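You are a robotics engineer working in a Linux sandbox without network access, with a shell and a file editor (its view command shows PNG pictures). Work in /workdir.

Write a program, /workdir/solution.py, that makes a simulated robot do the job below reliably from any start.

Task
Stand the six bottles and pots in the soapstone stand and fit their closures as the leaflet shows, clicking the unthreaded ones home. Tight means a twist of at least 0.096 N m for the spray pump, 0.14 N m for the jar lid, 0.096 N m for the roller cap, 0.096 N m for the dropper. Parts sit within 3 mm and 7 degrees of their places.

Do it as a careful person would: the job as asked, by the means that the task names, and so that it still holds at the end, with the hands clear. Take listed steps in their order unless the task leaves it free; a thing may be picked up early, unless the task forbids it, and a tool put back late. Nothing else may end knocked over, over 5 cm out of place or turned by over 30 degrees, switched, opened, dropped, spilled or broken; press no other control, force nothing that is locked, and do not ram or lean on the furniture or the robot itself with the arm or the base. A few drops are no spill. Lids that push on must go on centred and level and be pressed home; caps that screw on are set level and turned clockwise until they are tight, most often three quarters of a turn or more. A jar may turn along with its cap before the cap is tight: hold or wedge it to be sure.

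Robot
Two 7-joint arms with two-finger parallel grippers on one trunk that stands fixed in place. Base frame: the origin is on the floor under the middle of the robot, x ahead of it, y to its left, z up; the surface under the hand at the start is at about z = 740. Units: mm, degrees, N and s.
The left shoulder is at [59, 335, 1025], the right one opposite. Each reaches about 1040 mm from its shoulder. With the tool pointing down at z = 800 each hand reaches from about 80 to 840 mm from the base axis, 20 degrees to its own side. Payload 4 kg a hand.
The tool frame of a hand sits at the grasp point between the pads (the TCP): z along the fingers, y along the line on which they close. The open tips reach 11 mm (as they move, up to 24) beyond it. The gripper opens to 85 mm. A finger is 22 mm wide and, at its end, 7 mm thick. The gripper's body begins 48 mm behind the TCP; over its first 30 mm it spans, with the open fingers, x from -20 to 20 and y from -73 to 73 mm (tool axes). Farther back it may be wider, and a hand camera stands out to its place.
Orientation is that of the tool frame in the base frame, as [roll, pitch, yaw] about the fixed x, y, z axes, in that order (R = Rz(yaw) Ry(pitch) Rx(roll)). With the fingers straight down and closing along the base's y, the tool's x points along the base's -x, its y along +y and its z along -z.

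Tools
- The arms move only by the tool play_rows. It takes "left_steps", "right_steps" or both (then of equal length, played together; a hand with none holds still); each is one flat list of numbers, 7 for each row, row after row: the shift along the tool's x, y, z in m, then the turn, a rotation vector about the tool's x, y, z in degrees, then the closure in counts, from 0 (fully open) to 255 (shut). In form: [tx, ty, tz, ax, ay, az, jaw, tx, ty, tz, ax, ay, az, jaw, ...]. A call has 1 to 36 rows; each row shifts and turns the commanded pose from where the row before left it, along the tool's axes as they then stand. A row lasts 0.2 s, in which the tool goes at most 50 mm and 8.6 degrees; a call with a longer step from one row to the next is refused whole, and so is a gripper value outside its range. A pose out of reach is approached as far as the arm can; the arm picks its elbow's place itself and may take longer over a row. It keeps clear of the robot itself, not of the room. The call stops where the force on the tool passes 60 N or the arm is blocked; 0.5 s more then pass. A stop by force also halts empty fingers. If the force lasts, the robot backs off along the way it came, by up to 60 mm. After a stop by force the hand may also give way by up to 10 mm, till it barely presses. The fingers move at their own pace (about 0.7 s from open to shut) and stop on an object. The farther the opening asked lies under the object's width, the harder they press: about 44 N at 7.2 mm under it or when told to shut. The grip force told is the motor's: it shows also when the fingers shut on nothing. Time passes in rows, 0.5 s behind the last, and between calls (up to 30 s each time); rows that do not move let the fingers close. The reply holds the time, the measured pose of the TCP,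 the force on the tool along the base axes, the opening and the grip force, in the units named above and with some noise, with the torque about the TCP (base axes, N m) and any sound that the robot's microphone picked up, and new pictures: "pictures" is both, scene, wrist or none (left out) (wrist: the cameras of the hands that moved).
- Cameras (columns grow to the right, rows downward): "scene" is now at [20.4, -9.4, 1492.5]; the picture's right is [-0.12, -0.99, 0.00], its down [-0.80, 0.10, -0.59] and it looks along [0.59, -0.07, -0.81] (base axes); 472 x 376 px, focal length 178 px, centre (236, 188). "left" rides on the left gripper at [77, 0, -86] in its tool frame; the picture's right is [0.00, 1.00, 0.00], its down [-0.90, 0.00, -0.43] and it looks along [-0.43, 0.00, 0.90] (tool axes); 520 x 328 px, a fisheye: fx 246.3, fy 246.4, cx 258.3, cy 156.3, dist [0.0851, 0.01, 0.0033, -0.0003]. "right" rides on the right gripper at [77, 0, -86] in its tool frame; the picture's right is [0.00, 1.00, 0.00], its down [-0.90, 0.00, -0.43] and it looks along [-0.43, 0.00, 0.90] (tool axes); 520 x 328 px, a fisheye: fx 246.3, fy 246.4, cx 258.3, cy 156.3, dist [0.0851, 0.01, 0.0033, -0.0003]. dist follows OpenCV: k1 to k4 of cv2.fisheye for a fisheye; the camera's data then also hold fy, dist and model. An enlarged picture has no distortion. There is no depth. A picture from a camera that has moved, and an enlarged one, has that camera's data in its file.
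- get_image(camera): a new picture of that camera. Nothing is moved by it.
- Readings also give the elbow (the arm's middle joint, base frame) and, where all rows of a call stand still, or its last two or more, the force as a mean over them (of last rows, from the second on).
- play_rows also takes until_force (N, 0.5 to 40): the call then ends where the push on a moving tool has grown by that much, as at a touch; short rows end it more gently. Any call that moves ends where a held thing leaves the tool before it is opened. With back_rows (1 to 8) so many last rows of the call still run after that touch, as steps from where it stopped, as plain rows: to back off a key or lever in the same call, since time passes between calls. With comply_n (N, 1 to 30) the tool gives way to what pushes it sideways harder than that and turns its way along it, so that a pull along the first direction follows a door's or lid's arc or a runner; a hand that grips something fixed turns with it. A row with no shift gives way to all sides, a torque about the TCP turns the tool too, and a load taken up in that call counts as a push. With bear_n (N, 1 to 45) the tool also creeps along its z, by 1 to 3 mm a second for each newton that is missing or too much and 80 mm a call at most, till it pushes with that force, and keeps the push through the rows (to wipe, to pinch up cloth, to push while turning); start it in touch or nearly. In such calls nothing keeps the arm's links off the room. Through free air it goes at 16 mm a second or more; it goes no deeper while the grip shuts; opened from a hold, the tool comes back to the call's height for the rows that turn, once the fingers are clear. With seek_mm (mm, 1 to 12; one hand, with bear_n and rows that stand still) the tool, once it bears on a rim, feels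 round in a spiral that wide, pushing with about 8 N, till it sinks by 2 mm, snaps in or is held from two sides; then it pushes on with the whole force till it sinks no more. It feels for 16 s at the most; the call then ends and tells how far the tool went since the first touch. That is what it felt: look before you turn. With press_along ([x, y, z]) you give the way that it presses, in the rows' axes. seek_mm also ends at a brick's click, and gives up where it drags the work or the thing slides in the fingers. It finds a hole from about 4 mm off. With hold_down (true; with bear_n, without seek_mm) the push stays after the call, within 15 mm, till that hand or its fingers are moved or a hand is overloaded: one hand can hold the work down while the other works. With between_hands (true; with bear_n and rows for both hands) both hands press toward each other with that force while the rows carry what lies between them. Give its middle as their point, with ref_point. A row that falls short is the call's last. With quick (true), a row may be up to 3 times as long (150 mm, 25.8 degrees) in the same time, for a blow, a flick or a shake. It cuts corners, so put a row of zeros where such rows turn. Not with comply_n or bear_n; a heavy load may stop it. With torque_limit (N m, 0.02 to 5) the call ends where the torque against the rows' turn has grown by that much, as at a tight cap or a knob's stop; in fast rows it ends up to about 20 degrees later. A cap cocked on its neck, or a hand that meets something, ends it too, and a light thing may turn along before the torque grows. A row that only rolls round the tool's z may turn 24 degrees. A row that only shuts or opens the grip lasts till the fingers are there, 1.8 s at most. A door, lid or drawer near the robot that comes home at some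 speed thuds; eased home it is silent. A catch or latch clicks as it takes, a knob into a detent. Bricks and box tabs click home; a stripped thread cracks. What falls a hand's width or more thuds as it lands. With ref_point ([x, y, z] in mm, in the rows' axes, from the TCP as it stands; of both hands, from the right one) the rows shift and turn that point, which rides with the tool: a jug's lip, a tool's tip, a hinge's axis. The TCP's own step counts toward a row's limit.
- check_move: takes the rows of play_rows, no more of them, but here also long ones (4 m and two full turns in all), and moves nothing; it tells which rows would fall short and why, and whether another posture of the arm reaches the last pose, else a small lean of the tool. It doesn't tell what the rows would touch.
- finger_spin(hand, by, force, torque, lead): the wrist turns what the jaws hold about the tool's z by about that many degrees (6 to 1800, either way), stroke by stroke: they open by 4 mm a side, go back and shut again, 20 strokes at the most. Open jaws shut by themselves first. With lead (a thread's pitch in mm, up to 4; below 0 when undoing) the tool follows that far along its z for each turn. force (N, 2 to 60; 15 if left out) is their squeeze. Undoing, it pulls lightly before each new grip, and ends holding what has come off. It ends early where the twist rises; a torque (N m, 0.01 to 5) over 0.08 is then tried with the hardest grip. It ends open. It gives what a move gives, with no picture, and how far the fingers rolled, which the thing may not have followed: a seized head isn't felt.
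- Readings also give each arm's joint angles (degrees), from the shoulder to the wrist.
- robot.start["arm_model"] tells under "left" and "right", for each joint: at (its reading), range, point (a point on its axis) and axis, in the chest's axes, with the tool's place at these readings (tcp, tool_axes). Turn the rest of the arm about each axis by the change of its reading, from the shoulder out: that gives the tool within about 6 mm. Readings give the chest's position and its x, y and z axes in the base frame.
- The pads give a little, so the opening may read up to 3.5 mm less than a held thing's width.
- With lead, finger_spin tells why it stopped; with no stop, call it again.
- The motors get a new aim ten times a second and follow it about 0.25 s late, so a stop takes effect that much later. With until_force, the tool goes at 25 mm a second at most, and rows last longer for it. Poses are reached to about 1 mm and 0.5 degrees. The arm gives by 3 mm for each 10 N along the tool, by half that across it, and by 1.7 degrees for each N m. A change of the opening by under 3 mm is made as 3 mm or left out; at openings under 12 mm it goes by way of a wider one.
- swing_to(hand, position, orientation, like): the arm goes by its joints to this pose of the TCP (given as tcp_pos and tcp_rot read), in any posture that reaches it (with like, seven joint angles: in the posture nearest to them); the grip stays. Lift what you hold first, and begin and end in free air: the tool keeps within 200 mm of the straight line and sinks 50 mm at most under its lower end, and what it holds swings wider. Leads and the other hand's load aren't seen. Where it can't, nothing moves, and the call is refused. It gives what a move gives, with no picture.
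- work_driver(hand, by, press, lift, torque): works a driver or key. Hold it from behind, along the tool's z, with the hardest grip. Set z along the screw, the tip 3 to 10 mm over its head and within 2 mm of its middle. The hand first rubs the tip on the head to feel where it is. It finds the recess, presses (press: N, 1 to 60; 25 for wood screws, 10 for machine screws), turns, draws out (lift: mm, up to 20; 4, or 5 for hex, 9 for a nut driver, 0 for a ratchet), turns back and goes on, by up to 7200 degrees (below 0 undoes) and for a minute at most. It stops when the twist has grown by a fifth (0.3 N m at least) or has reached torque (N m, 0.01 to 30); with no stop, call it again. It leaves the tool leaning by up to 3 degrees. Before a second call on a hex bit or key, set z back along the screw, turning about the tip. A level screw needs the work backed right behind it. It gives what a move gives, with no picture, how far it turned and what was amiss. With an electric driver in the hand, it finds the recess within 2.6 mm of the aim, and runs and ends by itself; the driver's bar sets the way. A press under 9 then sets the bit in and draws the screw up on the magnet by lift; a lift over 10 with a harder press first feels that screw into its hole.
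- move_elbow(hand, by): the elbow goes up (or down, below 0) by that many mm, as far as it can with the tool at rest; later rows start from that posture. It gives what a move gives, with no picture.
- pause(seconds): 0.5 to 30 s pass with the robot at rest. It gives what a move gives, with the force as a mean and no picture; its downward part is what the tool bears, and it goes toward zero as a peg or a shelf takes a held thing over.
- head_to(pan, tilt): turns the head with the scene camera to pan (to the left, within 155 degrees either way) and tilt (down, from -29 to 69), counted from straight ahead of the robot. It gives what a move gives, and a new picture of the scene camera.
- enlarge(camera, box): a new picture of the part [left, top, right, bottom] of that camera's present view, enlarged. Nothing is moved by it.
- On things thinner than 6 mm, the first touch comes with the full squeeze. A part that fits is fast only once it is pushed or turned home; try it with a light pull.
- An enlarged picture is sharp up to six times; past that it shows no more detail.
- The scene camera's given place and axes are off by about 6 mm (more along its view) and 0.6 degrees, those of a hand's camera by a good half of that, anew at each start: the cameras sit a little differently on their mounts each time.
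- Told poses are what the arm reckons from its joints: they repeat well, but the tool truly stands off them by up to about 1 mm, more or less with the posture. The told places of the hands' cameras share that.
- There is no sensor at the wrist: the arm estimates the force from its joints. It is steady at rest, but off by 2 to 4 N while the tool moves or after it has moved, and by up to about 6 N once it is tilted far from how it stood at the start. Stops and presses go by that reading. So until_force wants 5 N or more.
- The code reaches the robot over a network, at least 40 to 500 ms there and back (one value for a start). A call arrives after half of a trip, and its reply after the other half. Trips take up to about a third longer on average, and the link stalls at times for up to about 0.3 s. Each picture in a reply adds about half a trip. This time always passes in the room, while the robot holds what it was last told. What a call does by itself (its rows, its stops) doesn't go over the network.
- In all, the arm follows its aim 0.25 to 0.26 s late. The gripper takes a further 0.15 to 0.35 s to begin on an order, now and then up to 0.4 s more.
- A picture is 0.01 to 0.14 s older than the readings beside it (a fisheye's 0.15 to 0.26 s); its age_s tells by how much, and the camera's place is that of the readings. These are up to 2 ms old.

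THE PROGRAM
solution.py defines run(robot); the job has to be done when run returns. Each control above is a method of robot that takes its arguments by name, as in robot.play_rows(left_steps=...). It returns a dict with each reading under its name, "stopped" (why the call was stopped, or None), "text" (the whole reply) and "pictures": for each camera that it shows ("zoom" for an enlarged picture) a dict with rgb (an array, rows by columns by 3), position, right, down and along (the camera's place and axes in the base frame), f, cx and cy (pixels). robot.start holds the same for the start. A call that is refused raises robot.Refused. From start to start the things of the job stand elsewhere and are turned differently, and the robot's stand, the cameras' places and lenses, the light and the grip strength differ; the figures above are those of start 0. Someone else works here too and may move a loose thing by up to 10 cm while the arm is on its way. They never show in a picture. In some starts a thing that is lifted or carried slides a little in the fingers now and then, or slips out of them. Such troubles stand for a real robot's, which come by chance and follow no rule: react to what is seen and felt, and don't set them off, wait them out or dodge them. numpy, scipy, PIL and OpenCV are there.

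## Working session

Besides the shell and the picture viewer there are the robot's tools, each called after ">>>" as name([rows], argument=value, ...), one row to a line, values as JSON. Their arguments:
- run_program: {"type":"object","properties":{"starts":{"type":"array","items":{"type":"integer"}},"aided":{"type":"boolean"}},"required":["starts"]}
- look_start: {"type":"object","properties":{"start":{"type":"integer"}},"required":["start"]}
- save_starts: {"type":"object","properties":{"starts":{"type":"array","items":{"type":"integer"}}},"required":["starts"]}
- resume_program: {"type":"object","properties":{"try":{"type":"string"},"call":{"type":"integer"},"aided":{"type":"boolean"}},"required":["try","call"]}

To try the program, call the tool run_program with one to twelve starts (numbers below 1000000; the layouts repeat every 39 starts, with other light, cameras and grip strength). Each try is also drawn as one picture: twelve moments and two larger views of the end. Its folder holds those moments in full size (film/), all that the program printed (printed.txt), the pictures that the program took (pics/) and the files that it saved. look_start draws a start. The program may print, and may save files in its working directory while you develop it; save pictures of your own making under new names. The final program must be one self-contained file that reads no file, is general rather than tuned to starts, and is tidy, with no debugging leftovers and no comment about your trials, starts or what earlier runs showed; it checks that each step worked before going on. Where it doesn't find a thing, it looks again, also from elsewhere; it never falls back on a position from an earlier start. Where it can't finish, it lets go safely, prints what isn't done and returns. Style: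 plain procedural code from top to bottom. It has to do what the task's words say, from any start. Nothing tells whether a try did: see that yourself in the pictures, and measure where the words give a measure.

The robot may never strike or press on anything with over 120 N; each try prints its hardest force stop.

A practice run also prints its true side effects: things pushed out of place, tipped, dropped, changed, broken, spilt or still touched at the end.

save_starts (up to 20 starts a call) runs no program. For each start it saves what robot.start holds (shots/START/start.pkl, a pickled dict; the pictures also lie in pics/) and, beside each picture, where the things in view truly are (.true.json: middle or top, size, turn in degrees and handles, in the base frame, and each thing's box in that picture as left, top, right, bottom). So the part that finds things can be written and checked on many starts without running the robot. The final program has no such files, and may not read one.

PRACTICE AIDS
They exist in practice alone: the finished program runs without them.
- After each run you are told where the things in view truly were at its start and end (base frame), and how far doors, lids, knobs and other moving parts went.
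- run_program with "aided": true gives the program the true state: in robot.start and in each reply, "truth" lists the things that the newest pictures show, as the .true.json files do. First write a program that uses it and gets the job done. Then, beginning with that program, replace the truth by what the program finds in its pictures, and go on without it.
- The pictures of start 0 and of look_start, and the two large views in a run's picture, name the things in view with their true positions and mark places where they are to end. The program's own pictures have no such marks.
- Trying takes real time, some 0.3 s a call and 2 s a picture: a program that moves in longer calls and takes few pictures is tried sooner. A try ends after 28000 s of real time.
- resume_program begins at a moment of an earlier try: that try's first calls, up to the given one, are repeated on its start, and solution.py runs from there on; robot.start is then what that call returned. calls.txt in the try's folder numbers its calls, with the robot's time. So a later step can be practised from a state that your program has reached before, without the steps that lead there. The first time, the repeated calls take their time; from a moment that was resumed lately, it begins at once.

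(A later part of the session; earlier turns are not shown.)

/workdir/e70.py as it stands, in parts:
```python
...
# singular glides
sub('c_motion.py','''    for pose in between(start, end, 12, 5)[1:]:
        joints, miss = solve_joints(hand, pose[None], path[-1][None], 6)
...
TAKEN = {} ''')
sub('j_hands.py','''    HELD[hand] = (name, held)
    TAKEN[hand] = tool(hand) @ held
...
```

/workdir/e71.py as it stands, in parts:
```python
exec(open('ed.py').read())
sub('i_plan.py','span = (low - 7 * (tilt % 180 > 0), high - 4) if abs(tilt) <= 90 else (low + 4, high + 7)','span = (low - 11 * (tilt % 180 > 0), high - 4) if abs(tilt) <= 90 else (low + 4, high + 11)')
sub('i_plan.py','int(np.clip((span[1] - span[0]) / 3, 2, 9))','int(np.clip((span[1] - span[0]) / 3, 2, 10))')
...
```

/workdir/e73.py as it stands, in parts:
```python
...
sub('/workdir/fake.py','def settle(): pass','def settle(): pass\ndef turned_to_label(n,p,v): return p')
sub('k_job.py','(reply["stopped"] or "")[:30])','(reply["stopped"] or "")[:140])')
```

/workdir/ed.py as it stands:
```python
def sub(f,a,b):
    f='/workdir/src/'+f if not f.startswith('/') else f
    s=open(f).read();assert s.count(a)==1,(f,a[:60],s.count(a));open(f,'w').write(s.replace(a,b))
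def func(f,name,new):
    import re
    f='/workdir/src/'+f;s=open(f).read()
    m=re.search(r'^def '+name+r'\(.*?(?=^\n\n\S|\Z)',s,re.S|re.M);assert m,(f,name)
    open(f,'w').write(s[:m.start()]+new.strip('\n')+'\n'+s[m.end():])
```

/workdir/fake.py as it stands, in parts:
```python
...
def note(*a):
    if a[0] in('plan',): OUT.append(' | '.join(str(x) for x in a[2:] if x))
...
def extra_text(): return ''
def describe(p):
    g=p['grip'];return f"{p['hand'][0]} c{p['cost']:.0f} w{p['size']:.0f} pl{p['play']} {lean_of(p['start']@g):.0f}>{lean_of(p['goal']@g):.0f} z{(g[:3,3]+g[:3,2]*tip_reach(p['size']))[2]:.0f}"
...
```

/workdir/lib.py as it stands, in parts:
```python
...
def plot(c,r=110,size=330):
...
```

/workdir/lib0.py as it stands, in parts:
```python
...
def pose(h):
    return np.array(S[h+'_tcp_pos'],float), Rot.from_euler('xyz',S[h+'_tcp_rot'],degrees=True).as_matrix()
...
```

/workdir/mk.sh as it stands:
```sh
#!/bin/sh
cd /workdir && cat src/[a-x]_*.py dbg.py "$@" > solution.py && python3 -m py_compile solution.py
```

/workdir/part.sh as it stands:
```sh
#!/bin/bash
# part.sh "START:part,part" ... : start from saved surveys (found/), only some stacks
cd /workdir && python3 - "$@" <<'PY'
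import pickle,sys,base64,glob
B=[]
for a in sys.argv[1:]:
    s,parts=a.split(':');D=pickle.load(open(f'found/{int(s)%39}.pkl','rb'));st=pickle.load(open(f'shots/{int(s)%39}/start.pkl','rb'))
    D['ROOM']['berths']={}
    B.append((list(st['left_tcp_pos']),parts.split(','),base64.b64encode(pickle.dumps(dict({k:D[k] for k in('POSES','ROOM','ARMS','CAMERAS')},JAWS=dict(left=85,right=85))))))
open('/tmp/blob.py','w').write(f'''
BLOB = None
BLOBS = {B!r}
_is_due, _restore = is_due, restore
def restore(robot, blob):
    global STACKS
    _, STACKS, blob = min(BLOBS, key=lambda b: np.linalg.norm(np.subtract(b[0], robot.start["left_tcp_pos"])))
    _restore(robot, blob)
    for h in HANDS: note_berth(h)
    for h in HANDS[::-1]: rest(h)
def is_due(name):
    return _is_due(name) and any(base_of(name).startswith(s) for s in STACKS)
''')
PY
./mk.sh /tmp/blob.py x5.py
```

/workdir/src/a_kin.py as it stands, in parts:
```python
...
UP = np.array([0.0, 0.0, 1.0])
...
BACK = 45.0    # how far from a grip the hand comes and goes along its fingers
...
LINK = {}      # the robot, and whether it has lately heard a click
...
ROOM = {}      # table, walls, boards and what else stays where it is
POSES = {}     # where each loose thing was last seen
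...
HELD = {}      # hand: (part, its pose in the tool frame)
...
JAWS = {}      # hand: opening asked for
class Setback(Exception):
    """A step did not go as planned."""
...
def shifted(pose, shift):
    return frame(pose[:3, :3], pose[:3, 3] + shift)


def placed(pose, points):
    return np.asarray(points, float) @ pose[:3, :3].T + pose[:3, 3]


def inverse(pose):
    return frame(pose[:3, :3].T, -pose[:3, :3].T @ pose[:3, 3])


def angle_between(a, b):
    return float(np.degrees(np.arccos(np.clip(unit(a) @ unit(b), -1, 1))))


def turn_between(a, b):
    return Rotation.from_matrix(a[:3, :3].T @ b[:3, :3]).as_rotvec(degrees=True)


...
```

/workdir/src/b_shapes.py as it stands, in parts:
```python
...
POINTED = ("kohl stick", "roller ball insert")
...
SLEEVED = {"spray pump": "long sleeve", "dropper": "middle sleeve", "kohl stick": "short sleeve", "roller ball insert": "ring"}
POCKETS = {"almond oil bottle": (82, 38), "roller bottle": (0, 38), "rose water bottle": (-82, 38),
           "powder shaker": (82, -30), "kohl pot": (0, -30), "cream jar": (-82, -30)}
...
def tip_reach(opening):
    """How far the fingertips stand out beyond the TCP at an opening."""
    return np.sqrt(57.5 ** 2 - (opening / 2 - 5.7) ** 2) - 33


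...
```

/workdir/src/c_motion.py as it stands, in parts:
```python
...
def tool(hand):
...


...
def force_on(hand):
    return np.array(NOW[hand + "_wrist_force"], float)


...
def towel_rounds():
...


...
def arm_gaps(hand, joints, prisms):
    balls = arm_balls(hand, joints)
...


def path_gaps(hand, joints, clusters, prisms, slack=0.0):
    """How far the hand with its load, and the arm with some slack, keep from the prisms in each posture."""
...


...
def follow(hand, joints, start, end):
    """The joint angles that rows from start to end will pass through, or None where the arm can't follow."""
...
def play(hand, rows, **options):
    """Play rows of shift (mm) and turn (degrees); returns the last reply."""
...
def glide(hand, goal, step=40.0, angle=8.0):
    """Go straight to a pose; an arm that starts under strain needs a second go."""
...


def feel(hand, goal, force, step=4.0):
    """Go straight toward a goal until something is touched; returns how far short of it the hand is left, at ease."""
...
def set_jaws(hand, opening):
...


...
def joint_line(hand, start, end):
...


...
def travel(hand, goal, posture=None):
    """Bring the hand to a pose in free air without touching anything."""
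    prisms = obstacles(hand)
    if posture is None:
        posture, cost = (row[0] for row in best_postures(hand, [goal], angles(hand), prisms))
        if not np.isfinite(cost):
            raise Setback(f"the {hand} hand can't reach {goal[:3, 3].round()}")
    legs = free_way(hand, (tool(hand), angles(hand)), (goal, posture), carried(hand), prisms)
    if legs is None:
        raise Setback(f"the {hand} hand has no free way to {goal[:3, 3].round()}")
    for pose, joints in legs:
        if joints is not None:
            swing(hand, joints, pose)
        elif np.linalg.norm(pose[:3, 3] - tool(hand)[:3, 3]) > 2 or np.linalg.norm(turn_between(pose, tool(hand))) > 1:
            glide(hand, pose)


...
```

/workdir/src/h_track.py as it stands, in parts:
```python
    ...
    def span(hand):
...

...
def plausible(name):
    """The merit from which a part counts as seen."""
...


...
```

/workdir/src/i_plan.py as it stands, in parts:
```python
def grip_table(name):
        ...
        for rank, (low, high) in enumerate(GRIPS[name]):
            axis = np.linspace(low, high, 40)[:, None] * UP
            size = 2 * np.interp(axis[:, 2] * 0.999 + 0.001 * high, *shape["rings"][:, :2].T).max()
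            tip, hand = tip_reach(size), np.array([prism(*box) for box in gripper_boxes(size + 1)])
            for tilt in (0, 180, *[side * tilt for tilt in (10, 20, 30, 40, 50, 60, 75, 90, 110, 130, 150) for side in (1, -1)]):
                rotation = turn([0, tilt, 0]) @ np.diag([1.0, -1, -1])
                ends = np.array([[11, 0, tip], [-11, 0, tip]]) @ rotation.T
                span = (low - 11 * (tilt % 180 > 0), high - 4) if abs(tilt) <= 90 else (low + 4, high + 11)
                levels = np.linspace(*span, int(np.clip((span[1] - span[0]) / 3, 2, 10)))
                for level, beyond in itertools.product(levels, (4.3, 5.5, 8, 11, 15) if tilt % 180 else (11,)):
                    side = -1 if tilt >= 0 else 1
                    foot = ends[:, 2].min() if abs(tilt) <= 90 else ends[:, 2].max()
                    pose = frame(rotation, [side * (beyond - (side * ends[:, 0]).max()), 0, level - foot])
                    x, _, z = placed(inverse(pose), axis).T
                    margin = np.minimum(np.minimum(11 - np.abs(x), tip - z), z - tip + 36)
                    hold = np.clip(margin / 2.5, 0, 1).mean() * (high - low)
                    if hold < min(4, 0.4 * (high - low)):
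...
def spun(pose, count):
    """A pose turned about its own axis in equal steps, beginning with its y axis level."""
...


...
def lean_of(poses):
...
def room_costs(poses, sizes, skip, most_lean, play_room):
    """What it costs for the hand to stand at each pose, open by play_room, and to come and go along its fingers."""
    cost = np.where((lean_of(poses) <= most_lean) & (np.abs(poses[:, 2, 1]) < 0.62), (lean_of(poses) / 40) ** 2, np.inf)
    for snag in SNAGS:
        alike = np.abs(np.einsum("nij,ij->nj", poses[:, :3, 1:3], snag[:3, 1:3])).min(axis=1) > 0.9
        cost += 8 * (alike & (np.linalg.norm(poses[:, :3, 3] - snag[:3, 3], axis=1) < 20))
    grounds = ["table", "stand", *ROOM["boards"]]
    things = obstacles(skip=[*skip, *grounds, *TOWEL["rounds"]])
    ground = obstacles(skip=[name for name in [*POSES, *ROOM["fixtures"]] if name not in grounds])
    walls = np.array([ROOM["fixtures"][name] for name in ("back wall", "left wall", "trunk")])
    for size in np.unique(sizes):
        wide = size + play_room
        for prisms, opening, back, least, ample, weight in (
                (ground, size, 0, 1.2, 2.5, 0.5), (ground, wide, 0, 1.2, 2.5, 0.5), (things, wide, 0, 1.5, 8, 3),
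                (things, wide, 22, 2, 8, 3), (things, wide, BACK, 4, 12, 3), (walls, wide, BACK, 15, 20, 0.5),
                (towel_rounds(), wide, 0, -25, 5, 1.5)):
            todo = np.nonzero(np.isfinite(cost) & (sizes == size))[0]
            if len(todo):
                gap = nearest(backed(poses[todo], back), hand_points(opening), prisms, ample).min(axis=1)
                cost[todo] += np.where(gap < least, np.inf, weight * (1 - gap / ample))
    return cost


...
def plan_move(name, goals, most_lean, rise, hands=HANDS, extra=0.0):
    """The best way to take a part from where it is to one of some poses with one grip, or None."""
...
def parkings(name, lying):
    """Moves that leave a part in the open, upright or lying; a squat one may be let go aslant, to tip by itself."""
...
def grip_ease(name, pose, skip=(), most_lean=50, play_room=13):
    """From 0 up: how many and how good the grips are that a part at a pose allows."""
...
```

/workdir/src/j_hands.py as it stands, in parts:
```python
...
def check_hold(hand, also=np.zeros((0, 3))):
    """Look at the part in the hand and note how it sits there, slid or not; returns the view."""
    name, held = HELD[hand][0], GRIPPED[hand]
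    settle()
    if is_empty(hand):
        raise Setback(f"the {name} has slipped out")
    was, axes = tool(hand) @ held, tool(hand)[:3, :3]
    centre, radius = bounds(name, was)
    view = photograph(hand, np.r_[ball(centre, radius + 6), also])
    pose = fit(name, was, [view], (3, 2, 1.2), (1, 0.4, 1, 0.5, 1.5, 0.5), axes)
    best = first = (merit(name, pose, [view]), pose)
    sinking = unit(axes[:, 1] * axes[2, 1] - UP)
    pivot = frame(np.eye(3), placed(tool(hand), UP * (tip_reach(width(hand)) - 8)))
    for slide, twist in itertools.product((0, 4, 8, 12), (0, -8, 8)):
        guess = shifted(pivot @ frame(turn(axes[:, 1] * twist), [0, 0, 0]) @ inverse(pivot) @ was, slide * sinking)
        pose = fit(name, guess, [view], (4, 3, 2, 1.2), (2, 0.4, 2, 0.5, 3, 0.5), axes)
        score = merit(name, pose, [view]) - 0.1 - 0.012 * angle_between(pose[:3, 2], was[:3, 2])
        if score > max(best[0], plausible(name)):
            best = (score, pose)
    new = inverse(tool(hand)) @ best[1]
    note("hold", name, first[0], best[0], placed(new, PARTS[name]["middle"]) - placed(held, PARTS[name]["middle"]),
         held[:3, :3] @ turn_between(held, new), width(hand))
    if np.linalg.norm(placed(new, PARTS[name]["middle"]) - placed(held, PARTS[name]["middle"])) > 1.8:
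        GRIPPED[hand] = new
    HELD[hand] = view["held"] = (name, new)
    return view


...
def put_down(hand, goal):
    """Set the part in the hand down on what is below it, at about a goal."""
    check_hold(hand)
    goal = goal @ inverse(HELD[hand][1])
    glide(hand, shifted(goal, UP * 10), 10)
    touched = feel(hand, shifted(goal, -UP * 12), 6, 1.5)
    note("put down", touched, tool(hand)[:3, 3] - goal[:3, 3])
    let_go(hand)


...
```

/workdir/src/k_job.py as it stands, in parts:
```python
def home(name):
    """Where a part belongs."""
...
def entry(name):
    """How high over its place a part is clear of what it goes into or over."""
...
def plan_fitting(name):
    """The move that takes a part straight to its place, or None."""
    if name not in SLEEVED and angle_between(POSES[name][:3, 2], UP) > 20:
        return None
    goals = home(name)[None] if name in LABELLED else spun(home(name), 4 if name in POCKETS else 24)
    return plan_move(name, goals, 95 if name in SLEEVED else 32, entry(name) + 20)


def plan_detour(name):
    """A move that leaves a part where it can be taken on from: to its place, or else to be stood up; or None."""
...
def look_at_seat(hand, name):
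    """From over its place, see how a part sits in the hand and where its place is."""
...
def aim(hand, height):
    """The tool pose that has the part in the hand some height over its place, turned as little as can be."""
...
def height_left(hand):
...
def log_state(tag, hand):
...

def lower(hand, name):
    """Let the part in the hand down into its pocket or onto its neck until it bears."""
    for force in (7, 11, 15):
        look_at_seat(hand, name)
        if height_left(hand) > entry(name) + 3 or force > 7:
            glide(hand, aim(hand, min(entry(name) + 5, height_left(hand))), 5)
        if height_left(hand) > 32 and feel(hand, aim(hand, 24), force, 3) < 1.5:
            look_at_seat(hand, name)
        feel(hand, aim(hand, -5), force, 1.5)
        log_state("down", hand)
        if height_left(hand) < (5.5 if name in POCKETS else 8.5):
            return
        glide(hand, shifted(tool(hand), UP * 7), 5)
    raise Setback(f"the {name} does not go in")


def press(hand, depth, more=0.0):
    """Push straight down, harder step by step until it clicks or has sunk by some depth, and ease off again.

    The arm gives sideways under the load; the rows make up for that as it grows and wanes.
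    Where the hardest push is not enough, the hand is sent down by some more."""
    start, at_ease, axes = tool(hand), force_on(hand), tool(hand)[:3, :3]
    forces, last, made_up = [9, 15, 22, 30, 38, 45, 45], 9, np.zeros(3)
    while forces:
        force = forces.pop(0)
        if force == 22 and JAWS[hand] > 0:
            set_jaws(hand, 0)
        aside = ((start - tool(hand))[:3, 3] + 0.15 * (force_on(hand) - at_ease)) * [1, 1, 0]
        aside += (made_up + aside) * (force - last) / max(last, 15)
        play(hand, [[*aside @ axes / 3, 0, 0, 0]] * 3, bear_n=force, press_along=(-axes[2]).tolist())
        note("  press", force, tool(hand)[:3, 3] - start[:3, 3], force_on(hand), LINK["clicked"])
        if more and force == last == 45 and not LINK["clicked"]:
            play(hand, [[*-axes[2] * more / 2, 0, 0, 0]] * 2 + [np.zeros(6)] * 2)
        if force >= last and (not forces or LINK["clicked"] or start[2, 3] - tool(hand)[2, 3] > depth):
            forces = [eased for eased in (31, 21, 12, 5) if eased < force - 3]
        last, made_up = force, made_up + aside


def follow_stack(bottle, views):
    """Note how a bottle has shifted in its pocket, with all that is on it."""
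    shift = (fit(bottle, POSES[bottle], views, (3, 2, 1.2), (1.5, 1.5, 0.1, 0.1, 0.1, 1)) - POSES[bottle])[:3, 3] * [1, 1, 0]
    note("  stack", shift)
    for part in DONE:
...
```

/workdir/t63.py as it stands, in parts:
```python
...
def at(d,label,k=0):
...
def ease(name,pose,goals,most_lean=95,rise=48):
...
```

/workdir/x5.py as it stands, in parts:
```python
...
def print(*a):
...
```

```bash
cd /workdir && cat > e80.py <<'EOF'
exec(open('ed.py').read())
sub('i_plan.py','''(ground, size, 0, 1.2, 2.5, 0.5), (ground, wide, 0, 1.2, 2.5, 0.5), (things, wide, 0, 1.5, 8, 3),
                (things, wide, 22, 2, 8, 3), (things, wide, BACK, 4, 12, 3), (walls, wide, BACK, 15, 20, 0.5),
                (towel_rounds(), wide, 0, -25, 5, 1.5)):''','''(ground, size, 0, 1.2, 2.5, 0.5), (ground, wide, 0, 1.2, 2.5, 0.5), (things, wide, 0, 1.5, 8, 3),
                (things, size - 1.5, 0, 0.8, 2, 0.5), (things, wide, 22, 2, 8, 3), (things, wide, BACK, 4, 12, 3),
                (walls, wide, BACK, 15, 20, 0.5), (towel_rounds(), wide, 0, -25, 5, 1.5)):''')
func('k_job.py','lower','''
def lower(hand, name):
    """Let the part in the hand down into its pocket or onto its neck until it bears; a plug feels round for its hole."""
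    enough = 4.5 if name in POINTED else 5.5 if name in POCKETS else 8.5
    for force in (7, 11, 15):
        look_at_seat(hand, name)
        if height_left(hand) > entry(name) + 3 or force > 7:
            feel(hand, aim(hand, min(entry(name) + 5, height_left(hand))), 14, 5)
        if height_left(hand) > 32 and feel(hand, aim(hand, 24), force, 3) < 1.5:
            look_at_seat(hand, name)
        feel(hand, aim(hand, -5), force, 1.5)
        log_state("down", hand)
        if name in POINTED and enough < height_left(hand) < 10:
            reply = play(hand, [np.zeros(6)] * 2, bear_n=force + 2, seek_mm=3, press_along=(-tool(hand)[2, :3]).tolist())
            note("  seek", extra_text())
            log_state("sought", hand)
        if height_left(hand) < enough:
            return
        glide(hand, shifted(tool(hand), UP * 7), 5)
    raise Setback(f"the {name} does not go in")
''')
func('k_job.py','press','''
def press(hand, depth, more=0.0):
    """Push straight down, harder step by step until it clicks or has sunk by some depth, and ease off again.

    The arm gives sideways under the load; the rows make up for that as it grows and wanes. A slanted hand pushes
    only lightly. Where the hardest push is not enough, the hand is sent down by some more."""
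    start, at_ease, axes = tool(hand), force_on(hand), tool(hand)[:3, :3]
    forces, last, made_up = [9, 15, 22, 30, 38, 45, 45] if lean_of(start) < 35 else [9, 15], 9, np.zeros(3)
    while forces:
        force = forces.pop(0)
        if force == 22 and JAWS[hand] > 0:
            set_jaws(hand, 0)
        aside = ((start - tool(hand))[:3, 3] + 0.15 * (force_on(hand) - at_ease)) * [1, 1, 0]
        aside += (made_up + aside) * (force - last) / max(last, 15)
        play(hand, [[*aside @ axes / 3, 0, 0, 0]] * 3, bear_n=force, press_along=(-axes[2]).tolist())
        note("  press", force, tool(hand)[:3, 3] - start[:3, 3], force_on(hand), LINK["clicked"])
        if more and force == last == 45 and not LINK["clicked"]:
            play(hand, [[*-axes[2] * more / 2, 0, 0, 0]] * 2 + [np.zeros(6)] * 2)
        sunk = start[2, 3] - tool(hand)[2, 3]
        if sunk > depth + 6:
            play(hand, [[*axes[2] * (sunk + 0.3 * force) / 6, 0, 0, 0]] * 6)
            raise Setback(f"the {hand} hand has slid off what it pressed")
        if force >= last and (not forces or LINK["clicked"] or sunk > depth):
            forces = [eased for eased in (31, 21, 12, 5) if eased < force - 3]
        last, made_up = force, made_up + aside
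''')
sub('j_hands.py','''    for slide, twist in itertools.product((0, 4, 8, 12), (0, -8, 8)):
        guess =''','''    for slide, twist in itertools.product(range(0, 33, 4), (0, -8, 8)):
        if slide > 12 and best[0] > plausible(name):
            break
        guess =''')
sub('j_hands.py','''    glide(hand, shifted(goal, UP * 10), 10)
    touched''','''    feel(hand, shifted(goal, UP * 8), 14, 5)
    touched''')
sub('c_motion.py','''        elif np.linalg.norm(pose[:3, 3] - tool(hand)[:3, 3]) > 2 or''','''        elif hand in HELD and pose[2, 3] < min(tool(hand)[2, 3] - 5, ROOM["top"] + 200):
            if feel(hand, pose, 16, 5) > 12:
                raise Setback(f"the {HELD[hand][0]} met something on its way")
        elif np.linalg.norm(pose[:3, 3] - tool(hand)[:3, 3]) > 2 or''')
EOF
python3 e80.py; grep -h " hold " runs/02[14]_start*/notes.txt | awk '{for(i=5;i<=NF;i++) if($i ~ /^-?[0-9]\.[0-9][0-9]$/){print $(i+1); break}}' | sort -n | awk '{a[NR]=$1} END{print NR; for(p=0;p<=20;p+=1) printf "%s ", a[1+int(NR*p/100)]}'; grep -h " hold " runs/02[14]_start*/notes.txt | awk '{for(i=5;i<=NF;i++) if($i ~ /^-?[0-9]\.[0-9][0-9]$/){if($(i+1)<0.1) print; break}}' | cut -c1-130 | awk '{$1="";$2="";$3="";print}' | sort | head -50
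```

```text
1107
-0.32 0.12 0.16 0.17 0.19 0.21 0.23 0.24 0.26 0.27 0.27 0.28 0.29 0.29 0.30 0.30 0.31 0.31 0.32 0.32 0.33    hold almond oil bottle -0.15 -0.15 [0.38 0.02 0.04] [0.03 0.51 0.01] 31.90
   hold almond oil bottle -0.16 -0.16 [-0.4 -0.1 -0.29] [-0.07 0.17 -0.02] 31.90
   hold almond oil bottle -0.19 -0.19 [ 0.22 -0.04 0.06] [0.02 0.39 0. ] 31.90
   hold almond oil bottle -0.27 -0.27 [0.3 0.04 0.07] [0.03 0.88 0.01] 31.90
   hold roller ball insert 0.01 0.01 [-0.12 0.21 -0.11] [-0. -0.04 0.01] 16.40
   hold roller ball insert 0.02 0.02 [0.01 0.06 0.03] [ 0. -0.03 -0. ] 16.00
   hold roller cap -0.32 -0.32 [ 0.01 0.08 -0.02] [ 0.02 -0. 0.02] 23.60
```

```bash
cd /workdir && cat > e81.py <<'EOF'
exec(open('ed.py').read())
func('c_motion.py','route','''
def route(hand, start, goal, clusters, prisms):
    """Legs (pose, joint angles or None for a straight line) from one (pose, joint angles) to another, or None.

    A part in the hand may slide, so it gets more room where there is more."""
    def gap(path):
        return -1.0 if path is None else path_gaps(hand, path, clusters, prisms, slack).min()

    slack, ample = max(0, 23 - arm_gaps(hand, start[1][None], prisms)[0]), 28 if hand in HELD else 12
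    margins = [gap(joints[None]) - 1.5 for _, joints in (start, goal)]
    straight = follow(hand, start[1], start[0], goal[0]) if np.abs(goal[1] - start[1]).max() < 60 else None
    direct = straight is not None and np.abs(straight[-1] - goal[1]).max() < 14
    if direct and gap(straight) > max(min(*margins, ample), 5):
        return [(goal[0], None)]
    legs = [(goal[0], None)] if direct and gap(straight) > 12 else None
    for rise in (0, 50, 110, 180, 260):
        level = min(start[0][2, 3], goal[0][2, 3]) + rise
        tops = [shifted(pose, UP * max(0, level - pose[2, 3])) for pose, _ in (start, goal)]
        lifts = [follow(hand, joints, pose, top) for (pose, joints), top in zip((start, goal), tops)]
        if any(lift is None or gap(lift) < min(margin, 12) for lift, margin in zip(lifts, margins)):
            break
        room = gap(joint_line(hand, lifts[0][-1], lifts[1][-1]))
        if room > (ample if legs else 12):
            legs = [(tops[0], None), (tops[1], lifts[1][-1]), (goal[0], None)]
        if room > ample:
            break
    return legs
''')
EOF
python3 e81.py; cat lib.py | head -70; cat t63.py
```

```text
import glob,pickle,time,sys,json
for _f in sorted(glob.glob('/workdir/src/[a-x]_*.py')): exec(compile(open(_f).read(),_f,'exec'))
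from dev import load,truth,tile,ortho
from PIL import Image
np.set_printoptions(precision=2,suppress=True,linewidth=170)
for _s in PARTS.values(): prepare_shape(_s)
def start_of(s):
    st=pickle.load(open(f'/workdir/shots/{s%39}/start.pkl','rb'));NOW.update(st);learn_arms(st);learn_cameras(st)
    ROOM.clear();ROOM.update(top=740.,fixtures={},boards={});POSES.clear();HELD.clear()
    return st
def load_run(d,images=True):
    d='/workdir/runs/'+d
    L=pickle.load(open(d+'/log.pkl','rb'))
    for k,g in (('ROOM',ROOM),('POSES',POSES),('CAMERAS',CAMERAS),('ARMS',ARMS),('NOW',NOW)): g.clear();g.update(L[k])
    F=sorted([f for f in glob.glob(d+'/pics/*.png') if '/000_' not in f],key=lambda f:int(f.split('/')[-1].split('_')[0]))
    if len(F)!=len(L['views']): print('COUNT',len(F),len(L['views']))
    for v,f in zip(L['views'],F):
        v['file']=f
        if images: v['rgb']=np.array(Image.open(v['file']).convert('RGB'))
    return L
def pix(v):
    if 'rgb' not in v: v['rgb']=np.array(Image.open(v['file']).convert('RGB'))
    return v
def draw(v,name,pose,col=(255,0,0),im=None,k=1,reach=1.2,show_found=False):
    im=cv2.resize(v['rgb'],None,fx=k,fy=k,interpolation=cv2.INTER_CUBIC) if im is None else im
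    m=match_edges(name,pose,v,reach)
    for p,n,o,s in zip(m['pixels'],m['normals'],m['offsets'],m['strength']):
        if show_found and s>6: cv2.circle(im,tuple(((p+o*n)*k-.5).round().astype(int).tolist()),0,(0,255,0),-1)
        cv2.circle(im,tuple((p*k-.5).round().astype(int).tolist()),0 if k<2 else 1,col,-1)
    return im
def survey_of(d):
    L=load_run(d);V=[v for v in L['views'] if v['tag']=='survey']
    for h in HANDS:
        W=[v for v in L['views'] if v['hand']==h and v['tag'] in('cal','survey')]
        for v in W: v['pose']=v['told']@CAMERAS[h]['fix']
        calibrate(h,W)
    for k,b in ROOM['boards'].items():
        b=fit('board',b,V,(20,12,6,3,1.5),(30,30,2,.2,.2,3));ROOM['boards'][k]=b;ROOM['fixtures'][k]=prism(b,*BOARD['half'],-10,0)
    return L,V
def crop(v,name,pose,size=150,col=(255,0,0),r=None,**kw):
    c=placed(pose,UP*PARTS[name]['height']/2);r=r or np.hypot(PARTS[name]['height']/2,PARTS[name]['radius']*1.3)*1.15+2
    p=project(v,c);h=r*v['f']/np.linalg.norm(c-v['pose'][:3,3]);k=size/(2*h)
    M=np.array([[k,0,-(p[0]-h)*k+.5*k-.5],[0,k,-(p[1]-h)*k+.5*k-.5]]);im=cv2.warpAffine(v['rgb'],M,(size,size),flags=cv2.INTER_CUBIC)
    im=(255*(im/255.)**.8).astype('u1')
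    if col is not None:
      m=match_edges(name,pose,v,1.2)
      for q in m['pixels']:
        x,y=((q-p+h)*k-.5).round().astype(int)
        if 0<=x<size and 0<=y<size: im[y,x]=col
    return im
def err(name,pose,T):
    if name not in T: return None
    t=T[name];c=placed(pose,UP*PARTS[name]['height']/2)
    return np.r_[c-t['centre'],angle_between(pose[:3,2],UP)-t['tilt']]

def note(*a): pass
def state(d,label,k=0):
    L=load_run(d,False);C=[c for c in pickle.load(open(f'/workdir/runs/{d}/checks.pkl','rb')) if c[1]==label or c[0]==label][k]
    for key,v in C[2].items():
        g=globals()[key];g.clear();g.extend(v) if key=='DONE' else g.update(v)
    return L
def plot(c,r=110,size=330):
    im=np.full((size,size,3),255,'u1');k=size/2/r
    P=lambda p:(np.array([c[1]-p[...,1],c[0]-p[...,0]]).T*k+size/2).round().astype(np.int32)
    for n,rows in [(n,[row]) for n,row in ROOM['fixtures'].items() if n in(0,1,'leaflet')]+[(n,part_prisms(n,p)) for n,p in POSES.items()]:
        for row in rows:
            ring=ring_points([(0,row[12],row[15])])[0][0]*[1,row[13]/row[12],0]
            pts=np.r_[ring+UP*row[14],ring-UP*row[14]]@row[:9].reshape(3,3).T+row[9:12]
            cv2.polylines(im,[cv2.convexHull(P(pts))],True,(200,0,0) if n in GRIPS else (0,0,200) if n in SLEEVES else (0,150,0),1)
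    return im
exec(open('fake.py').read())
def at(d,label,k=0):
    state(d,label,k);SNAGS.clear();JAWS.update(left=85,right=85)
    for h in HANDS:
        g=frame(hand_down(0,-10),REST[h]);put(h,g,postures(h,g[None],0)[0][0,0]);NOW[h+'_gripper_width']=85;note_berth(h)
def ease(name,pose,goals,most_lean=95,rise=48):
    POSES[name]=pose
    grips, sizes, grip_cost = grip_table(name);starts=spun(pose,24)
    picks=(starts[:,None]@grips).reshape(-1,4,4);puts=(goals[:,None]@grips).reshape(-1,4,4)
    a=room_costs(picks,np.tile(sizes,24),[name],65,13);b=room_costs(puts,np.tile(sizes,len(goals)),[name],most_lean,8)
    tilt=np.degrees(np.arctan2(-grips[:,0,2],-grips[:,2,2])).round()
    f=lambda c:sorted(set(tilt[np.isfinite(c).reshape(-1,len(grips)).any(0)].astype(int).tolist()))
    print('room pick',f(a),'put',f(b))
    for h in HANDS: print(h,'pick',f(reach_costs(h,picks,a)[0]),'put',f(reach_costs(h,puts,b,rise)[0]))
if sys.argv[0]=='t63.py':
    at('021_start4','begin kohl stick',1);n='kohl stick'
    ease(n,POSES[n],spun(home(n),24))
    at('021_start4','begin kohl stick',0)
    ease(n,POSES[n],spun(home(n),24))
    t=time.time();p=plan_detour(n);print(time.time()-t,describe(p),p['rest'][:3,2:].T)
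    ease(n,p['rest'],spun(home(n),24));print(describe(plan_fitting(n)))
```

```bash
cd /workdir && cat > t80.py <<'EOF'
import sys
exec(open('t63.py').read().split("if sys.argv[0]=='t63.py'")[0])
for s in (2,19,26,28,29,31,32,34,35,36,37,38):
  for n,lab in (('roller ball insert','begin roller ball insert'),('kohl stick','begin kohl stick')):
    try: at(f'024_start{s}',lab,0)
    except IndexError: continue
    if n not in POSES: print(s,'lost');continue
    t=time.time();p=plan_fitting(n);d=None if p else plan_detour(n)
    print(s,n[:6],round(angle_between(POSES[n][:3,2],UP)),p and describe(p),d and describe(d),round(time.time()-t))
EOF
python3 t80.py
```

```text
2 roller 100 None None 13
2 kohl s 93 None r c5 w14 pl13 3>0 z32 6
19 roller 100 None l c5 w17 pl13 10>10 z13 3
19 kohl s 93 None r c4 w14 pl13 3>0 z36 4
26 roller 100 None r c7 w17 pl13 10>10 z13 13
26 kohl s 90 None r c4 w14 pl13 0>0 z36 2
28 roller 100 None l c5 w17 pl13 10>10 z13 2
28 kohl s 90 r c11 w14 pl13 50>40 z32 None 1
29 roller 100 None l c5 w17 pl13 10>10 z13 5
29 kohl s 90 r c11 w14 pl13 50>40 z32 None 1
31 roller 97 l c19 w17 pl13 7>90 z19 None 1
31 kohl s 90 None None 0
32 roller 100 None l c7 w17 pl13 10>10 z9 1
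32 kohl s 94 None r c4 w14 pl13 4>0 z32 3
34 roller 100 None l c5 w17 pl13 10>10 z13 5
34 kohl s 94 None r c5 w14 pl13 4>0 z32 4
35 roller 100 None l c5 w17 pl13 10>10 z7 8
35 kohl s 90 None r c4 w14 pl13 0>0 z36 4
36 roller 100 None l c5 w17 pl13 10>10 z13 3
36 kohl s 94 None r c6 w14 pl13 16>20 z42 5
37 roller 100 r c13 w17 pl13 60>40 z7 None 1
37 kohl s 90 r c10 w14 pl13 50>40 z32 None 1
38 roller 100 None l c8 w17 pl13 10>10 z5 2
38 kohl s 90 None r c4 w14 pl13 0>0 z36 2
```

```bash
cd /workdir && python3 - <<'EOF'
exec(open('ed.py').read())
sub('k_job.py','''    return plan_move(name, goals, 95 if name in SLEEVED else 32, entry(name) + 20)''','''    return plan_move(name, goals, 65 if name in POINTED else 95 if name in SLEEVED else 32, entry(name) + 20)''')
EOF
cat > t81.py <<'EOF'
import sys
exec(open('t63.py').read().split("if sys.argv[0]=='t63.py'")[0])
n='roller ball insert'
ims=[]
for s in (2,31):
    at(f'024_start{s}','begin '+n,0)
    print(s,POSES[n][:3,3],POSES[n][:3,2],POSES['stand'][:3,3],turn_between(np.eye(4),POSES['stand']))
    ims+= [plot(POSES[n][:3,3]),plot(home(n)[:3,3],160)]
    print('ease',grip_ease(n,POSES[n]),grip_ease(n,POSES[n],(),65,7))
    here=POSES[n]
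    ease(n,here,spun(home(n),24),65,entry(n)+20)
    for p in parkings(n,True):
        print(describe(p),p['rest'][:3,3],p['rest'][:3,2]);ease(n,shifted(p['rest'],-0.7*UP),spun(home(n),24),65,entry(n)+20);q=plan_fitting(n);print(q and describe(q));POSES[n]=here
        if q: break
Image.fromarray(np.hstack(ims)).save('/tmp/a.png')
EOF
python3 t81.py | cut -c1-200
```

```text
2 [450.75 152.46 750.31] [-0.87  0.47 -0.18] [ 543.21 -120.75  763.21] [ -0.     0.   153.81]
ease 9.317737084966069 9.96073561509846
room pick [-150, -130, -110, -90, -75, -60, -50, 40, 50, 60, 75, 90, 110, 130, 150] put [-60, -50, -40, -30, -20, -10, 10, 20, 30, 40, 50, 60]
left pick [-150, -130, -110, -90, -75, 75, 90, 110, 130, 150] put [-60, -50, -40, -30, -20, -10, 10, 20, 30, 40, 50, 60]
right pick [-150, -130, -110, -90, 90, 110, 130, 150] put [-60, -50, -40, -30, -20, -10, 10, 20, 30, 40, 50, 60]
l c5 w17 pl13 10>10 z13 [418.56 185.66 750.04] [-0.85 -0.49 -0.18]
room pick [-150, -130, -110, -90, -75, -60, -50, 40, 50, 60, 75, 90, 110, 130, 150] put [-60, -50, -40, -30, -20, -10, 10, 20, 30, 40, 50, 60]
left pick [-150, -130, -110, -90, -75, -60, -50, 40, 50, 60, 75, 90, 110, 130, 150] put [-60, -50, -40, -30, -20, -10, 10, 20, 30, 40, 50, 60]
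right pick [-110, -90, -75, -60, -50, 40, 50, 60, 75, 90, 110] put [-60, -50, -40, -30, -20, -10, 10, 20, 30, 40, 50, 60]
None
l c5 w17 pl13 10>10 z13 [519.87 114.35 760.14] [-0.49 -0.85 -0.18]
room pick [-150, -130, -110, -90, -75, -60, 40, 50, 60, 75, 90, 110, 130, 150] put [-60, -50, -40, -30, -20, -10, 10, 20, 30, 40, 50, 60]
left pick [-150, -130, -110, -90, -75, -60, 50, 60, 75, 90, 110, 130, 150] put [-60, -50, -40, -30, -20, -10, 10, 20, 30, 40, 50, 60]
right pick [-110, -90, -75, -60, 50, 60, 75, 90, 110] put [-60, -50, -40, -30, -20, -10, 10, 20, 30, 40, 50, 60]
None
l c5 w17 pl13 10>10 z13 [448.56 265.57 750.04] [-0.85  0.49 -0.18]
room pick [-150, -130, -110, -90, -75, -60, -50, 40, 50, 60, 75, 90, 110, 130, 150] put [-60, -50, -40, -30, -20, -10, 10, 20, 30, 40, 50, 60]
left pick [-150, -130, -110, -90, 90, 110, 130, 150] put [-60, -50, -40, -30, -20, -10, 10, 20, 30, 40, 50, 60]
right pick [-110, 110] put [-60, -50, -40, -30, -20, -10, 10, 20, 30, 40, 50, 60]
None
l c5 w17 pl13 10>10 z13 [529.82 275.53 760.14] [ 0.    0.98 -0.18]
room pick [-150, -130, -110, -90, -75, 60, 75, 90, 110, 130, 150] put [-60, -50, -40, -30, -20, -10, 10, 20, 30, 40, 50, 60]
left pick [-150, -130, -110, -90, 90, 110, 130, 150] put [-60, -50, -40, -30, -20, -10, 10, 20, 30, 40, 50, 60]
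right pick [-150, -130, 130, 150] put [-60, -50, -40, -30, -20, -10, 10, 20, 30, 40, 50, 60]
None
l c5 w17 pl13 10>10 z13 [604.82 215.53 760.14] [ 0.    0.98 -0.18]
room pick [-150, -130, -110, -90, -75, -60, -50, 40, 50, 60, 75, 90, 110, 130] put [-60, -50, -40, -30, -20, -10, 10, 20, 30, 40, 50, 60]
left pick [-150, -130, -110, -90, -75, 75, 90, 110, 130] put [-60, -50, -40, -30, -20, -10, 10, 20, 30, 40, 50, 60]
right pick [-150, -130, 130] put [-60, -50, -40, -30, -20, -10, 10, 20, 30, 40, 50, 60]
None
l c6 w17 pl13 10>10 z13 [388.56   5.66 750.04] [-0.85 -0.49 -0.18]
room pick [-150, -130, -110, -90, -75, -60, -50, 40, 50, 60, 75, 90, 110, 130, 150] put [-60, -50, -40, -30, -20, -10, 10, 20, 30, 40, 50, 60]
left pick [-150, -130, -110, -90, -75, -60, -50, 50, 60, 75, 90, 110, 130, 150] put [-60, -50, -40, -30, -20, -10, 10, 20, 30, 40, 50, 60]
right pick [-130, -110, -90, -75, 75, 90, 110, 130] put [-60, -50, -40, -30, -20, -10, 10, 20, 30, 40, 50, 60]
None
31 [502.7  126.99 761.37] [-0.73  0.67 -0.12] [ 523.66 -115.24  763.02] [0.   0.   0.91]
ease 20.161696637555387 21.26297092587417
room pick [-150, -130, -110, -90, -75, -60, -50, -40, 40, 50, 60, 75, 90, 110, 130] put [-60, -50, -40, -30, -20, -10, 10, 20, 30, 40, 50, 60]
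left pick [-130, -110, -90, -75, -60, 60, 75, 90, 110, 130] put [-60, -50, -40, -30, -20, -10, 10, 20, 30, 40, 50, 60]
right pick [-150, -130, -110, -90, -75, 75, 90, 110, 130] put [-60, -50, -40, -30, -20, -10, 10, 20, 30, 40, 50, 60]
l c5 w17 pl13 13>10 z13 [507.96 119.28 760.17] [-0.49 -0.85 -0.18]
room pick [-150, -130, -110, -90, -75, 50, 60, 75, 90, 110, 130, 150] put [-60, -50, -40, -30, -20, -10, 10, 20, 30, 40, 50, 60]
left pick [-150, -130, -110, -90, -75, 50, 60, 75, 90, 110, 130, 150] put [-60, -50, -40, -30, -20, -10, 10, 20, 30, 40, 50, 60]
right pick [-110, -90, -75, 50, 60, 75, 90, 110] put [-60, -50, -40, -30, -20, -10, 10, 20, 30, 40, 50, 60]
None
l c5 w17 pl13 13>10 z13 [436.66 175.59 750.04] [-0.85 -0.49 -0.18]
room pick [-150, -130, -110, -90, -75, -60, -50, 40, 50, 60, 75, 90, 110, 130, 150] put [-60, -50, -40, -30, -20, -10, 10, 20, 30, 40, 50, 60]
left pick [-150, -130, -110, -90, -75, -60, -50, 40, 50, 60, 75, 90, 110, 130, 150] put [-60, -50, -40, -30, -20, -10, 10, 20, 30, 40, 50, 60]
right pick [-110, -90, -75, -60, -50, 40, 50, 60, 75, 90, 110] put [-60, -50, -40, -30, -20, -10, 10, 20, 30, 40, 50, 60]
None
l c5 w17 pl13 13>10 z13 [421.66  85.59 750.04] [-0.85 -0.49 -0.18]
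room pick [-150, -130, -110, -90, -75, -60, -50, 40, 50, 60, 75, 90, 110, 130, 150] put [-60, -50, -40, -30, -20, -10, 10, 20, 30, 40, 50, 60]
left pick [-150, -130, -110, -90, -75, -60, -50, 40, 50, 60, 75, 90, 110, 130, 150] put [-60, -50, -40, -30, -20, -10, 10, 20, 30, 40, 50, 60]
right pick [-130, -110, -90, -75, -60, -50, 40, 50, 60, 75, 90, 110, 130] put [-60, -50, -40, -30, -20, -10, 10, 20, 30, 40, 50, 60]
None
l c5 w17 pl13 13>10 z13 [532.92 280.46 760.17] [ 0.    0.98 -0.18]
room pick [-150, -130, -110, -90, 75, 90, 110, 130, 150] put [-60, -50, -40, -30, -20, -10, 10, 20, 30, 40, 50, 60]
left pick [-150, -130, -110, -90, 90, 110, 130, 150] put [-60, -50, -40, -30, -20, -10, 10, 20, 30, 40, 50, 60]
right pick [-150, -130, 130, 150] put [-60, -50, -40, -30, -20, -10, 10, 20, 30, 40, 50, 60]
None
l c5 w17 pl13 13>10 z13 [492.96  29.28 750.04] [-0.49 -0.85 -0.18]
room pick [-150, -130, -110, 90, 110, 130, 150] put [-60, -50, -40, -30, -20, -10, 10, 20, 30, 40, 50, 60]
left pick [-150, -130, -110, 90, 110, 130, 150] put [-60, -50, -40, -30, -20, -10, 10, 20, 30, 40, 50, 60]
right pick [-130, -110, 90, 110, 130] put [-60, -50, -40, -30, -20, -10, 10, 20, 30, 40, 50, 60]
None
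l c5 w17 pl13 13>10 z13 [617.87 296.81 760.17] [ 0.49  0.85 -0.18]
room pick [-150, -130, -110, -90, 75, 90, 110, 130, 150] put [-60, -50, -40, -30, -20, -10, 10, 20, 30, 40, 50, 60]
left pick [-150, -130, -110, -90, 90, 110, 130, 150] put [-60, -50, -40, -30, -20, -10, 10, 20, 30, 40, 50, 60]
right pick [-150, -130, 130, 150] put [-60, -50, -40, -30, -20, -10, 10, 20, 30, 40, 50, 60]
None
```

```bash
cd /workdir && python3 - <<'EOF'
exec(open('ed.py').read())
sub('i_plan.py','(things, size - 1.5, 0, 0.8, 2, 0.5)','(things, size - 1.5, 1.5, 0.6, 2, 0.5)')
sub('i_plan.py','(span[1] - span[0]) / 3, 2, 10','(span[1] - span[0]) / 2, 2, 10')
EOF
cat >> t63.py <<'EOF'
EOF
cat > t80.py <<'EOF'
import sys
exec(open('t63.py').read().split("if sys.argv[0]=='t63.py'")[0])
def cross(p):
    z=np.arange(-10,60,.1);x,_,t=placed(inverse(p['grip']),z[:,None]*UP).T;ok=(abs(x)<11)&(t<tip_reach(p['size']))
    return f" pad {z[ok].min():.1f}..{z[ok].max():.1f}"
for s in (2,19,26,28,29,31,32,34,35,36,37,38):
  for n,lab in (('roller ball insert','begin roller ball insert'),('kohl stick','begin kohl stick')):
    try: at(f'024_start{s}',lab,0)
    except IndexError: continue
    if n not in POSES: print(s,'lost');continue
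    t=time.time();p=plan_fitting(n);d=None if p else plan_detour(n)
    if d: POSES[n]=shifted(d['rest'],-.7*UP);p=plan_fitting(n)
    print(s,n[:6],d and describe(d)+cross(d),'|',p and describe(p)+cross(p),round(time.time()-t))
EOF
python3 t80.py
```

```text
2 roller l c5 w17 pl13 10>10 z15 pad 1.6..24.9 | l c15 w17 pl13 50>50 z7 pad 10.1..18.8 3
2 kohl s r c4 w14 pl13 3>0 z32 pad 21.5..43.4 | r c12 w14 pl13 50>40 z31 pad 34.2..42.9 6
19 roller None | l c15 w17 pl13 50>50 z7 pad 10.1..18.8 1
19 kohl s r c4 w14 pl13 3>0 z35 pad 23.7..45.6 | r c10 w14 pl13 60>30 z31 pad 34.5..44.3 4
26 roller l c5 w17 pl13 10>10 z12 pad -0.7..22.6 | r c14 w17 pl13 60>40 z5 pad 8.9..17.6 8
26 kohl s r c4 w14 pl13 0>0 z37 pad 25.9..47.8 | r c10 w14 pl13 60>30 z31 pad 34.5..44.3 3
28 roller l c5 w17 pl13 10>10 z12 pad -0.7..22.6 | r c13 w17 pl13 60>40 z8 pad 10.3..21.4 6
28 kohl s None | r c11 w14 pl13 50>40 z33 pad 35.5..46.5 1
29 roller l c5 w17 pl13 10>10 z12 pad -0.7..22.6 | r c12 w17 pl13 60>40 z8 pad 10.3..21.4 6
29 kohl s None | r c12 w14 pl13 50>40 z33 pad 35.5..46.5 1
31 roller l c5 w17 pl13 13>10 z12 pad -0.7..22.6 | r c14 w17 pl13 50>50 z7 pad 10.1..18.8 3
31 kohl s None | None 0
32 roller l c7 w17 pl13 10>10 z8 pad -5.5..17.8 | r c12 w17 pl13 60>40 z8 pad 10.3..21.4 2
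32 kohl s r c4 w14 pl13 4>0 z32 pad 21.5..43.4 | l c12 w14 pl13 60>30 z31 pad 34.5..44.3 4
34 roller l c5 w17 pl13 10>10 z12 pad -0.7..22.6 | r c14 w17 pl13 50>50 z7 pad 10.1..18.8 5
34 kohl s r c5 w14 pl13 4>0 z32 pad 21.5..43.4 | r c11 w14 pl13 50>40 z31 pad 34.2..42.9 2
35 roller None | r c14 w17 pl13 50>50 z7 pad 10.1..18.8 0
35 kohl s r c4 w14 pl13 0>0 z35 pad 23.7..45.6 | r c10 w14 pl13 60>30 z31 pad 34.5..44.3 6
36 roller None | l c15 w17 pl13 50>50 z7 pad 10.1..18.8 0
36 kohl s r c5 w14 pl13 16>20 z39 pad 27.2..44.2 | l c12 w14 pl13 50>40 z31 pad 34.2..42.9 4
37 roller None | r c12 w17 pl13 50>50 z7 pad 10.1..18.8 0
37 kohl s None | r c10 w14 pl13 60>30 z31 pad 33.8..46.4 1
38 roller l c7 w17 pl13 10>10 z7 pad -3.9..18.0 | r c12 w17 pl13 60>40 z8 pad 10.3..21.4 4
38 kohl s r c4 w14 pl13 0>0 z35 pad 23.7..45.6 | l c11 w14 pl13 60>30 z31 pad 34.5..44.3 3
```

```bash
cd /workdir && for d in runs/0{17,18,19,20,21,24}_start*; do [ -f $d/notes.txt ] && awk -v d=$(basename $d) '/CHECKPOINT begin/{on=($0~/roller ball/)} on&&/plan roller ball insert [lr] /{p=$11" "$12" "$13; w=""} on&&/ grip roller/&&p{w=$9} on&&/ hold roller/{h=$0; sub(/.*insert /,"",h)} on&&/ down \[/{x=$0; sub(/.*down /,"",x); sub(/\] .*/,"]",x); print d,p,"w",w,x,"|",h}' $d/notes.txt; done | sed -E 's/ +/ /g; s/_start/./' | cut -c1-150
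```

```text
017.15 pl13 pick40 put60 w 15.60 [-0.45 0.87 1.24] | 0.27 0.27 [-0.18 -0.31 -0.13] [ 0.02 -0.18 -0.03] 15.60
017.7 pl13 pick50 put50 w 14.00 [1.03 0.25 1.7 ] | 0.28 0.28 [ 0.13 -0.11 0.25] [-0.01 0.14 -0.01] 14.00
021.0 pl13 pick60 put40 w 14.00 [0.48 0.62 5.93] | 0.36 0.36 [-0.4 0.09 -0.11] [-0.01 -0.05 0.01] 14.00
021.12 pl13 pick40 put60 w 14.90 [ 0.02 -0.13 2.15] | 0.36 0.36 [0.08 0.01 0.22] [0. 0.01 0. ] 14.50
021.15 pl13 pick50 put50 w 14.80 [ 0.73 -0.03 0.51] | 0.33 0.33 [0.63 0.12 0.61] [0.01 0.18 0.01] 14.80
021.20 pl13 pick60 put40 w 14.00 [-0.01 1.1 1.12] | 0.11 0.11 [ 0.44 -0. 0.4 ] [-0. -0.11 0. ] 14.00
021.22 pl13 pick60 put40 w 14.30 [ 1.01 -0.54 7.82] | 0.17 0.17 [-0.47 0.05 -0.32] [ 0.01 0.12 -0.01] 14.30
021.23 pl13 pick60 put40 w 14.40 [ 0.93 -0.04 1.72] | 0.18 0.18 [-0.4 0.04 -0.25] [ 0.01 -0. -0. ] 14.40
021.24 pl13 pick50 put50 w 14.30 [0.51 0.76 1.24] | 0.31 0.31 [-0.41 -0.01 -0.08] [-0. 0.23 -0. ] 14.30
021.25 pl13 pick50 put50 w 14.10 [ 0.17 -0.2 1.13] | 0.30 0.30 [ 0.18 -0.17 0.28] [-0.01 0.09 -0.02] 14.10
021.3 pl13 pick60 put40 w 14.10 [ 0.77 -0.14 5.85] | 0.12 0.12 [-0.03 0.14 0.04] [-0.01 -0.15 0.01] 14.10
021.4 pl13 pick40 put60 w 15.70 [ 0.39 -0.28 0.19] | 0.38 0.38 [0.41 0.11 0.42] [ 0. -0.05 0.01] 15.70
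021.5 pl13 pick60 put40 w 14.30 [ 1.25 -0.82 0.85] | 0.23 0.23 [0.57 0.03 0.39] [-0. -0.04 0. ] 14.30
021.8 pl13 pick50 put50 w 15.20 [ 0.71 -1.15 1.98] | 0.22 0.22 [-0.79 -0.15 -0.45] [ 0. 0.13 -0. ] 15.20
024.19 pl13 pick50 put50 w 16.30 [ 0.71 -0.07 0.43] | 0.42 0.42 [ 0.86 -0.48 0.7 ] [-0.03 0. -0.03] 16.30
024.2 pl13 pick25 put75 w 16.40 [0.43 0.58 5.13] | 0.01 0.01 [-0.12 0.21 -0.11] [-0. -0.04 0.01] 16.40
024.28 pl13 pick25 put75 w 16.40 [-0.29 -0.64 6.39] | 0.13 0.13 [-0.03 0.02 0.06] [ 0. -0.04 0.01] 16.00
024.29 pl13 pick25 put75 w 15.60 [ 0.23 -0.73 7.39] | 0.28 0.28 [ 0.82 -0.13 0.71] [-0. 0.09 -0. ] 15.60
024.31 pl13 pick25 put75 w 16.50 [-0.65 0.46 2.04] | 0.02 0.02 [0.01 0.06 0.03] [ 0. -0.03 -0. ] 16.00
024.32 pl7 pick10 put90 w 16.30 [0.6 0.28 8.32] | 0.20 0.20 [ 0.44 -0.01 0.39] [-0. -0.04 -0. ] 16.30
024.34 pl13 pick10 put90 w 16.50 [-0.13 -0.05 7.05] | 0.26 0.26 [0.68 0.14 0.83] [0. 0.15 0.01] 16.50
024.35 pl13 pick25 put75 w 15.60 [ 0.03 -0.61 2.04] | 0.19 0.19 [-0.44 -0.11 -0.2 ] [ 0. 0.2 -0.01] 15.60
024.36 pl13 pick25 put75 w 16.30 [ 0.07 -0.27 4.06] | 0.26 0.26 [0.56 0.07 0.58] [0. 0.24 0.01] 16.30
024.37 pl13 pick50 put50 w 13.90 [0.47 0.07 6.26] | 0.32 0.32 [-0.03 0.12 -0.11] [-0. 0.2 0.01] 13.90
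024.38 pl13 pick40 put60 w 14.10 [0.44 0.66 1.92] | 0.26 0.26 [ 0.43 -0.15 0.32] [-0.01 0. -0.01] 14.10
```

```bash
cd /workdir && cat > x10.py <<'EOF'
_aim, _due10 = aim, is_due
def aim(hand, height):
    return shifted(_aim(hand, height), np.array([1.7, 1.0, 0]) * (HELD[hand][0] in POINTED))
def is_due(name):
    return name != "roller cap" and _due10(name)
EOF
sed -i 's#^./mk.sh /tmp/blob.py x5.py#./mk.sh /tmp/blob.py x5.py $X#' part.sh; X=x10.py ./part.sh 1:roller,kohl 6:roller,kohl 7:roller,kohl 9:roller,kohl
```

```text
(no output)
```

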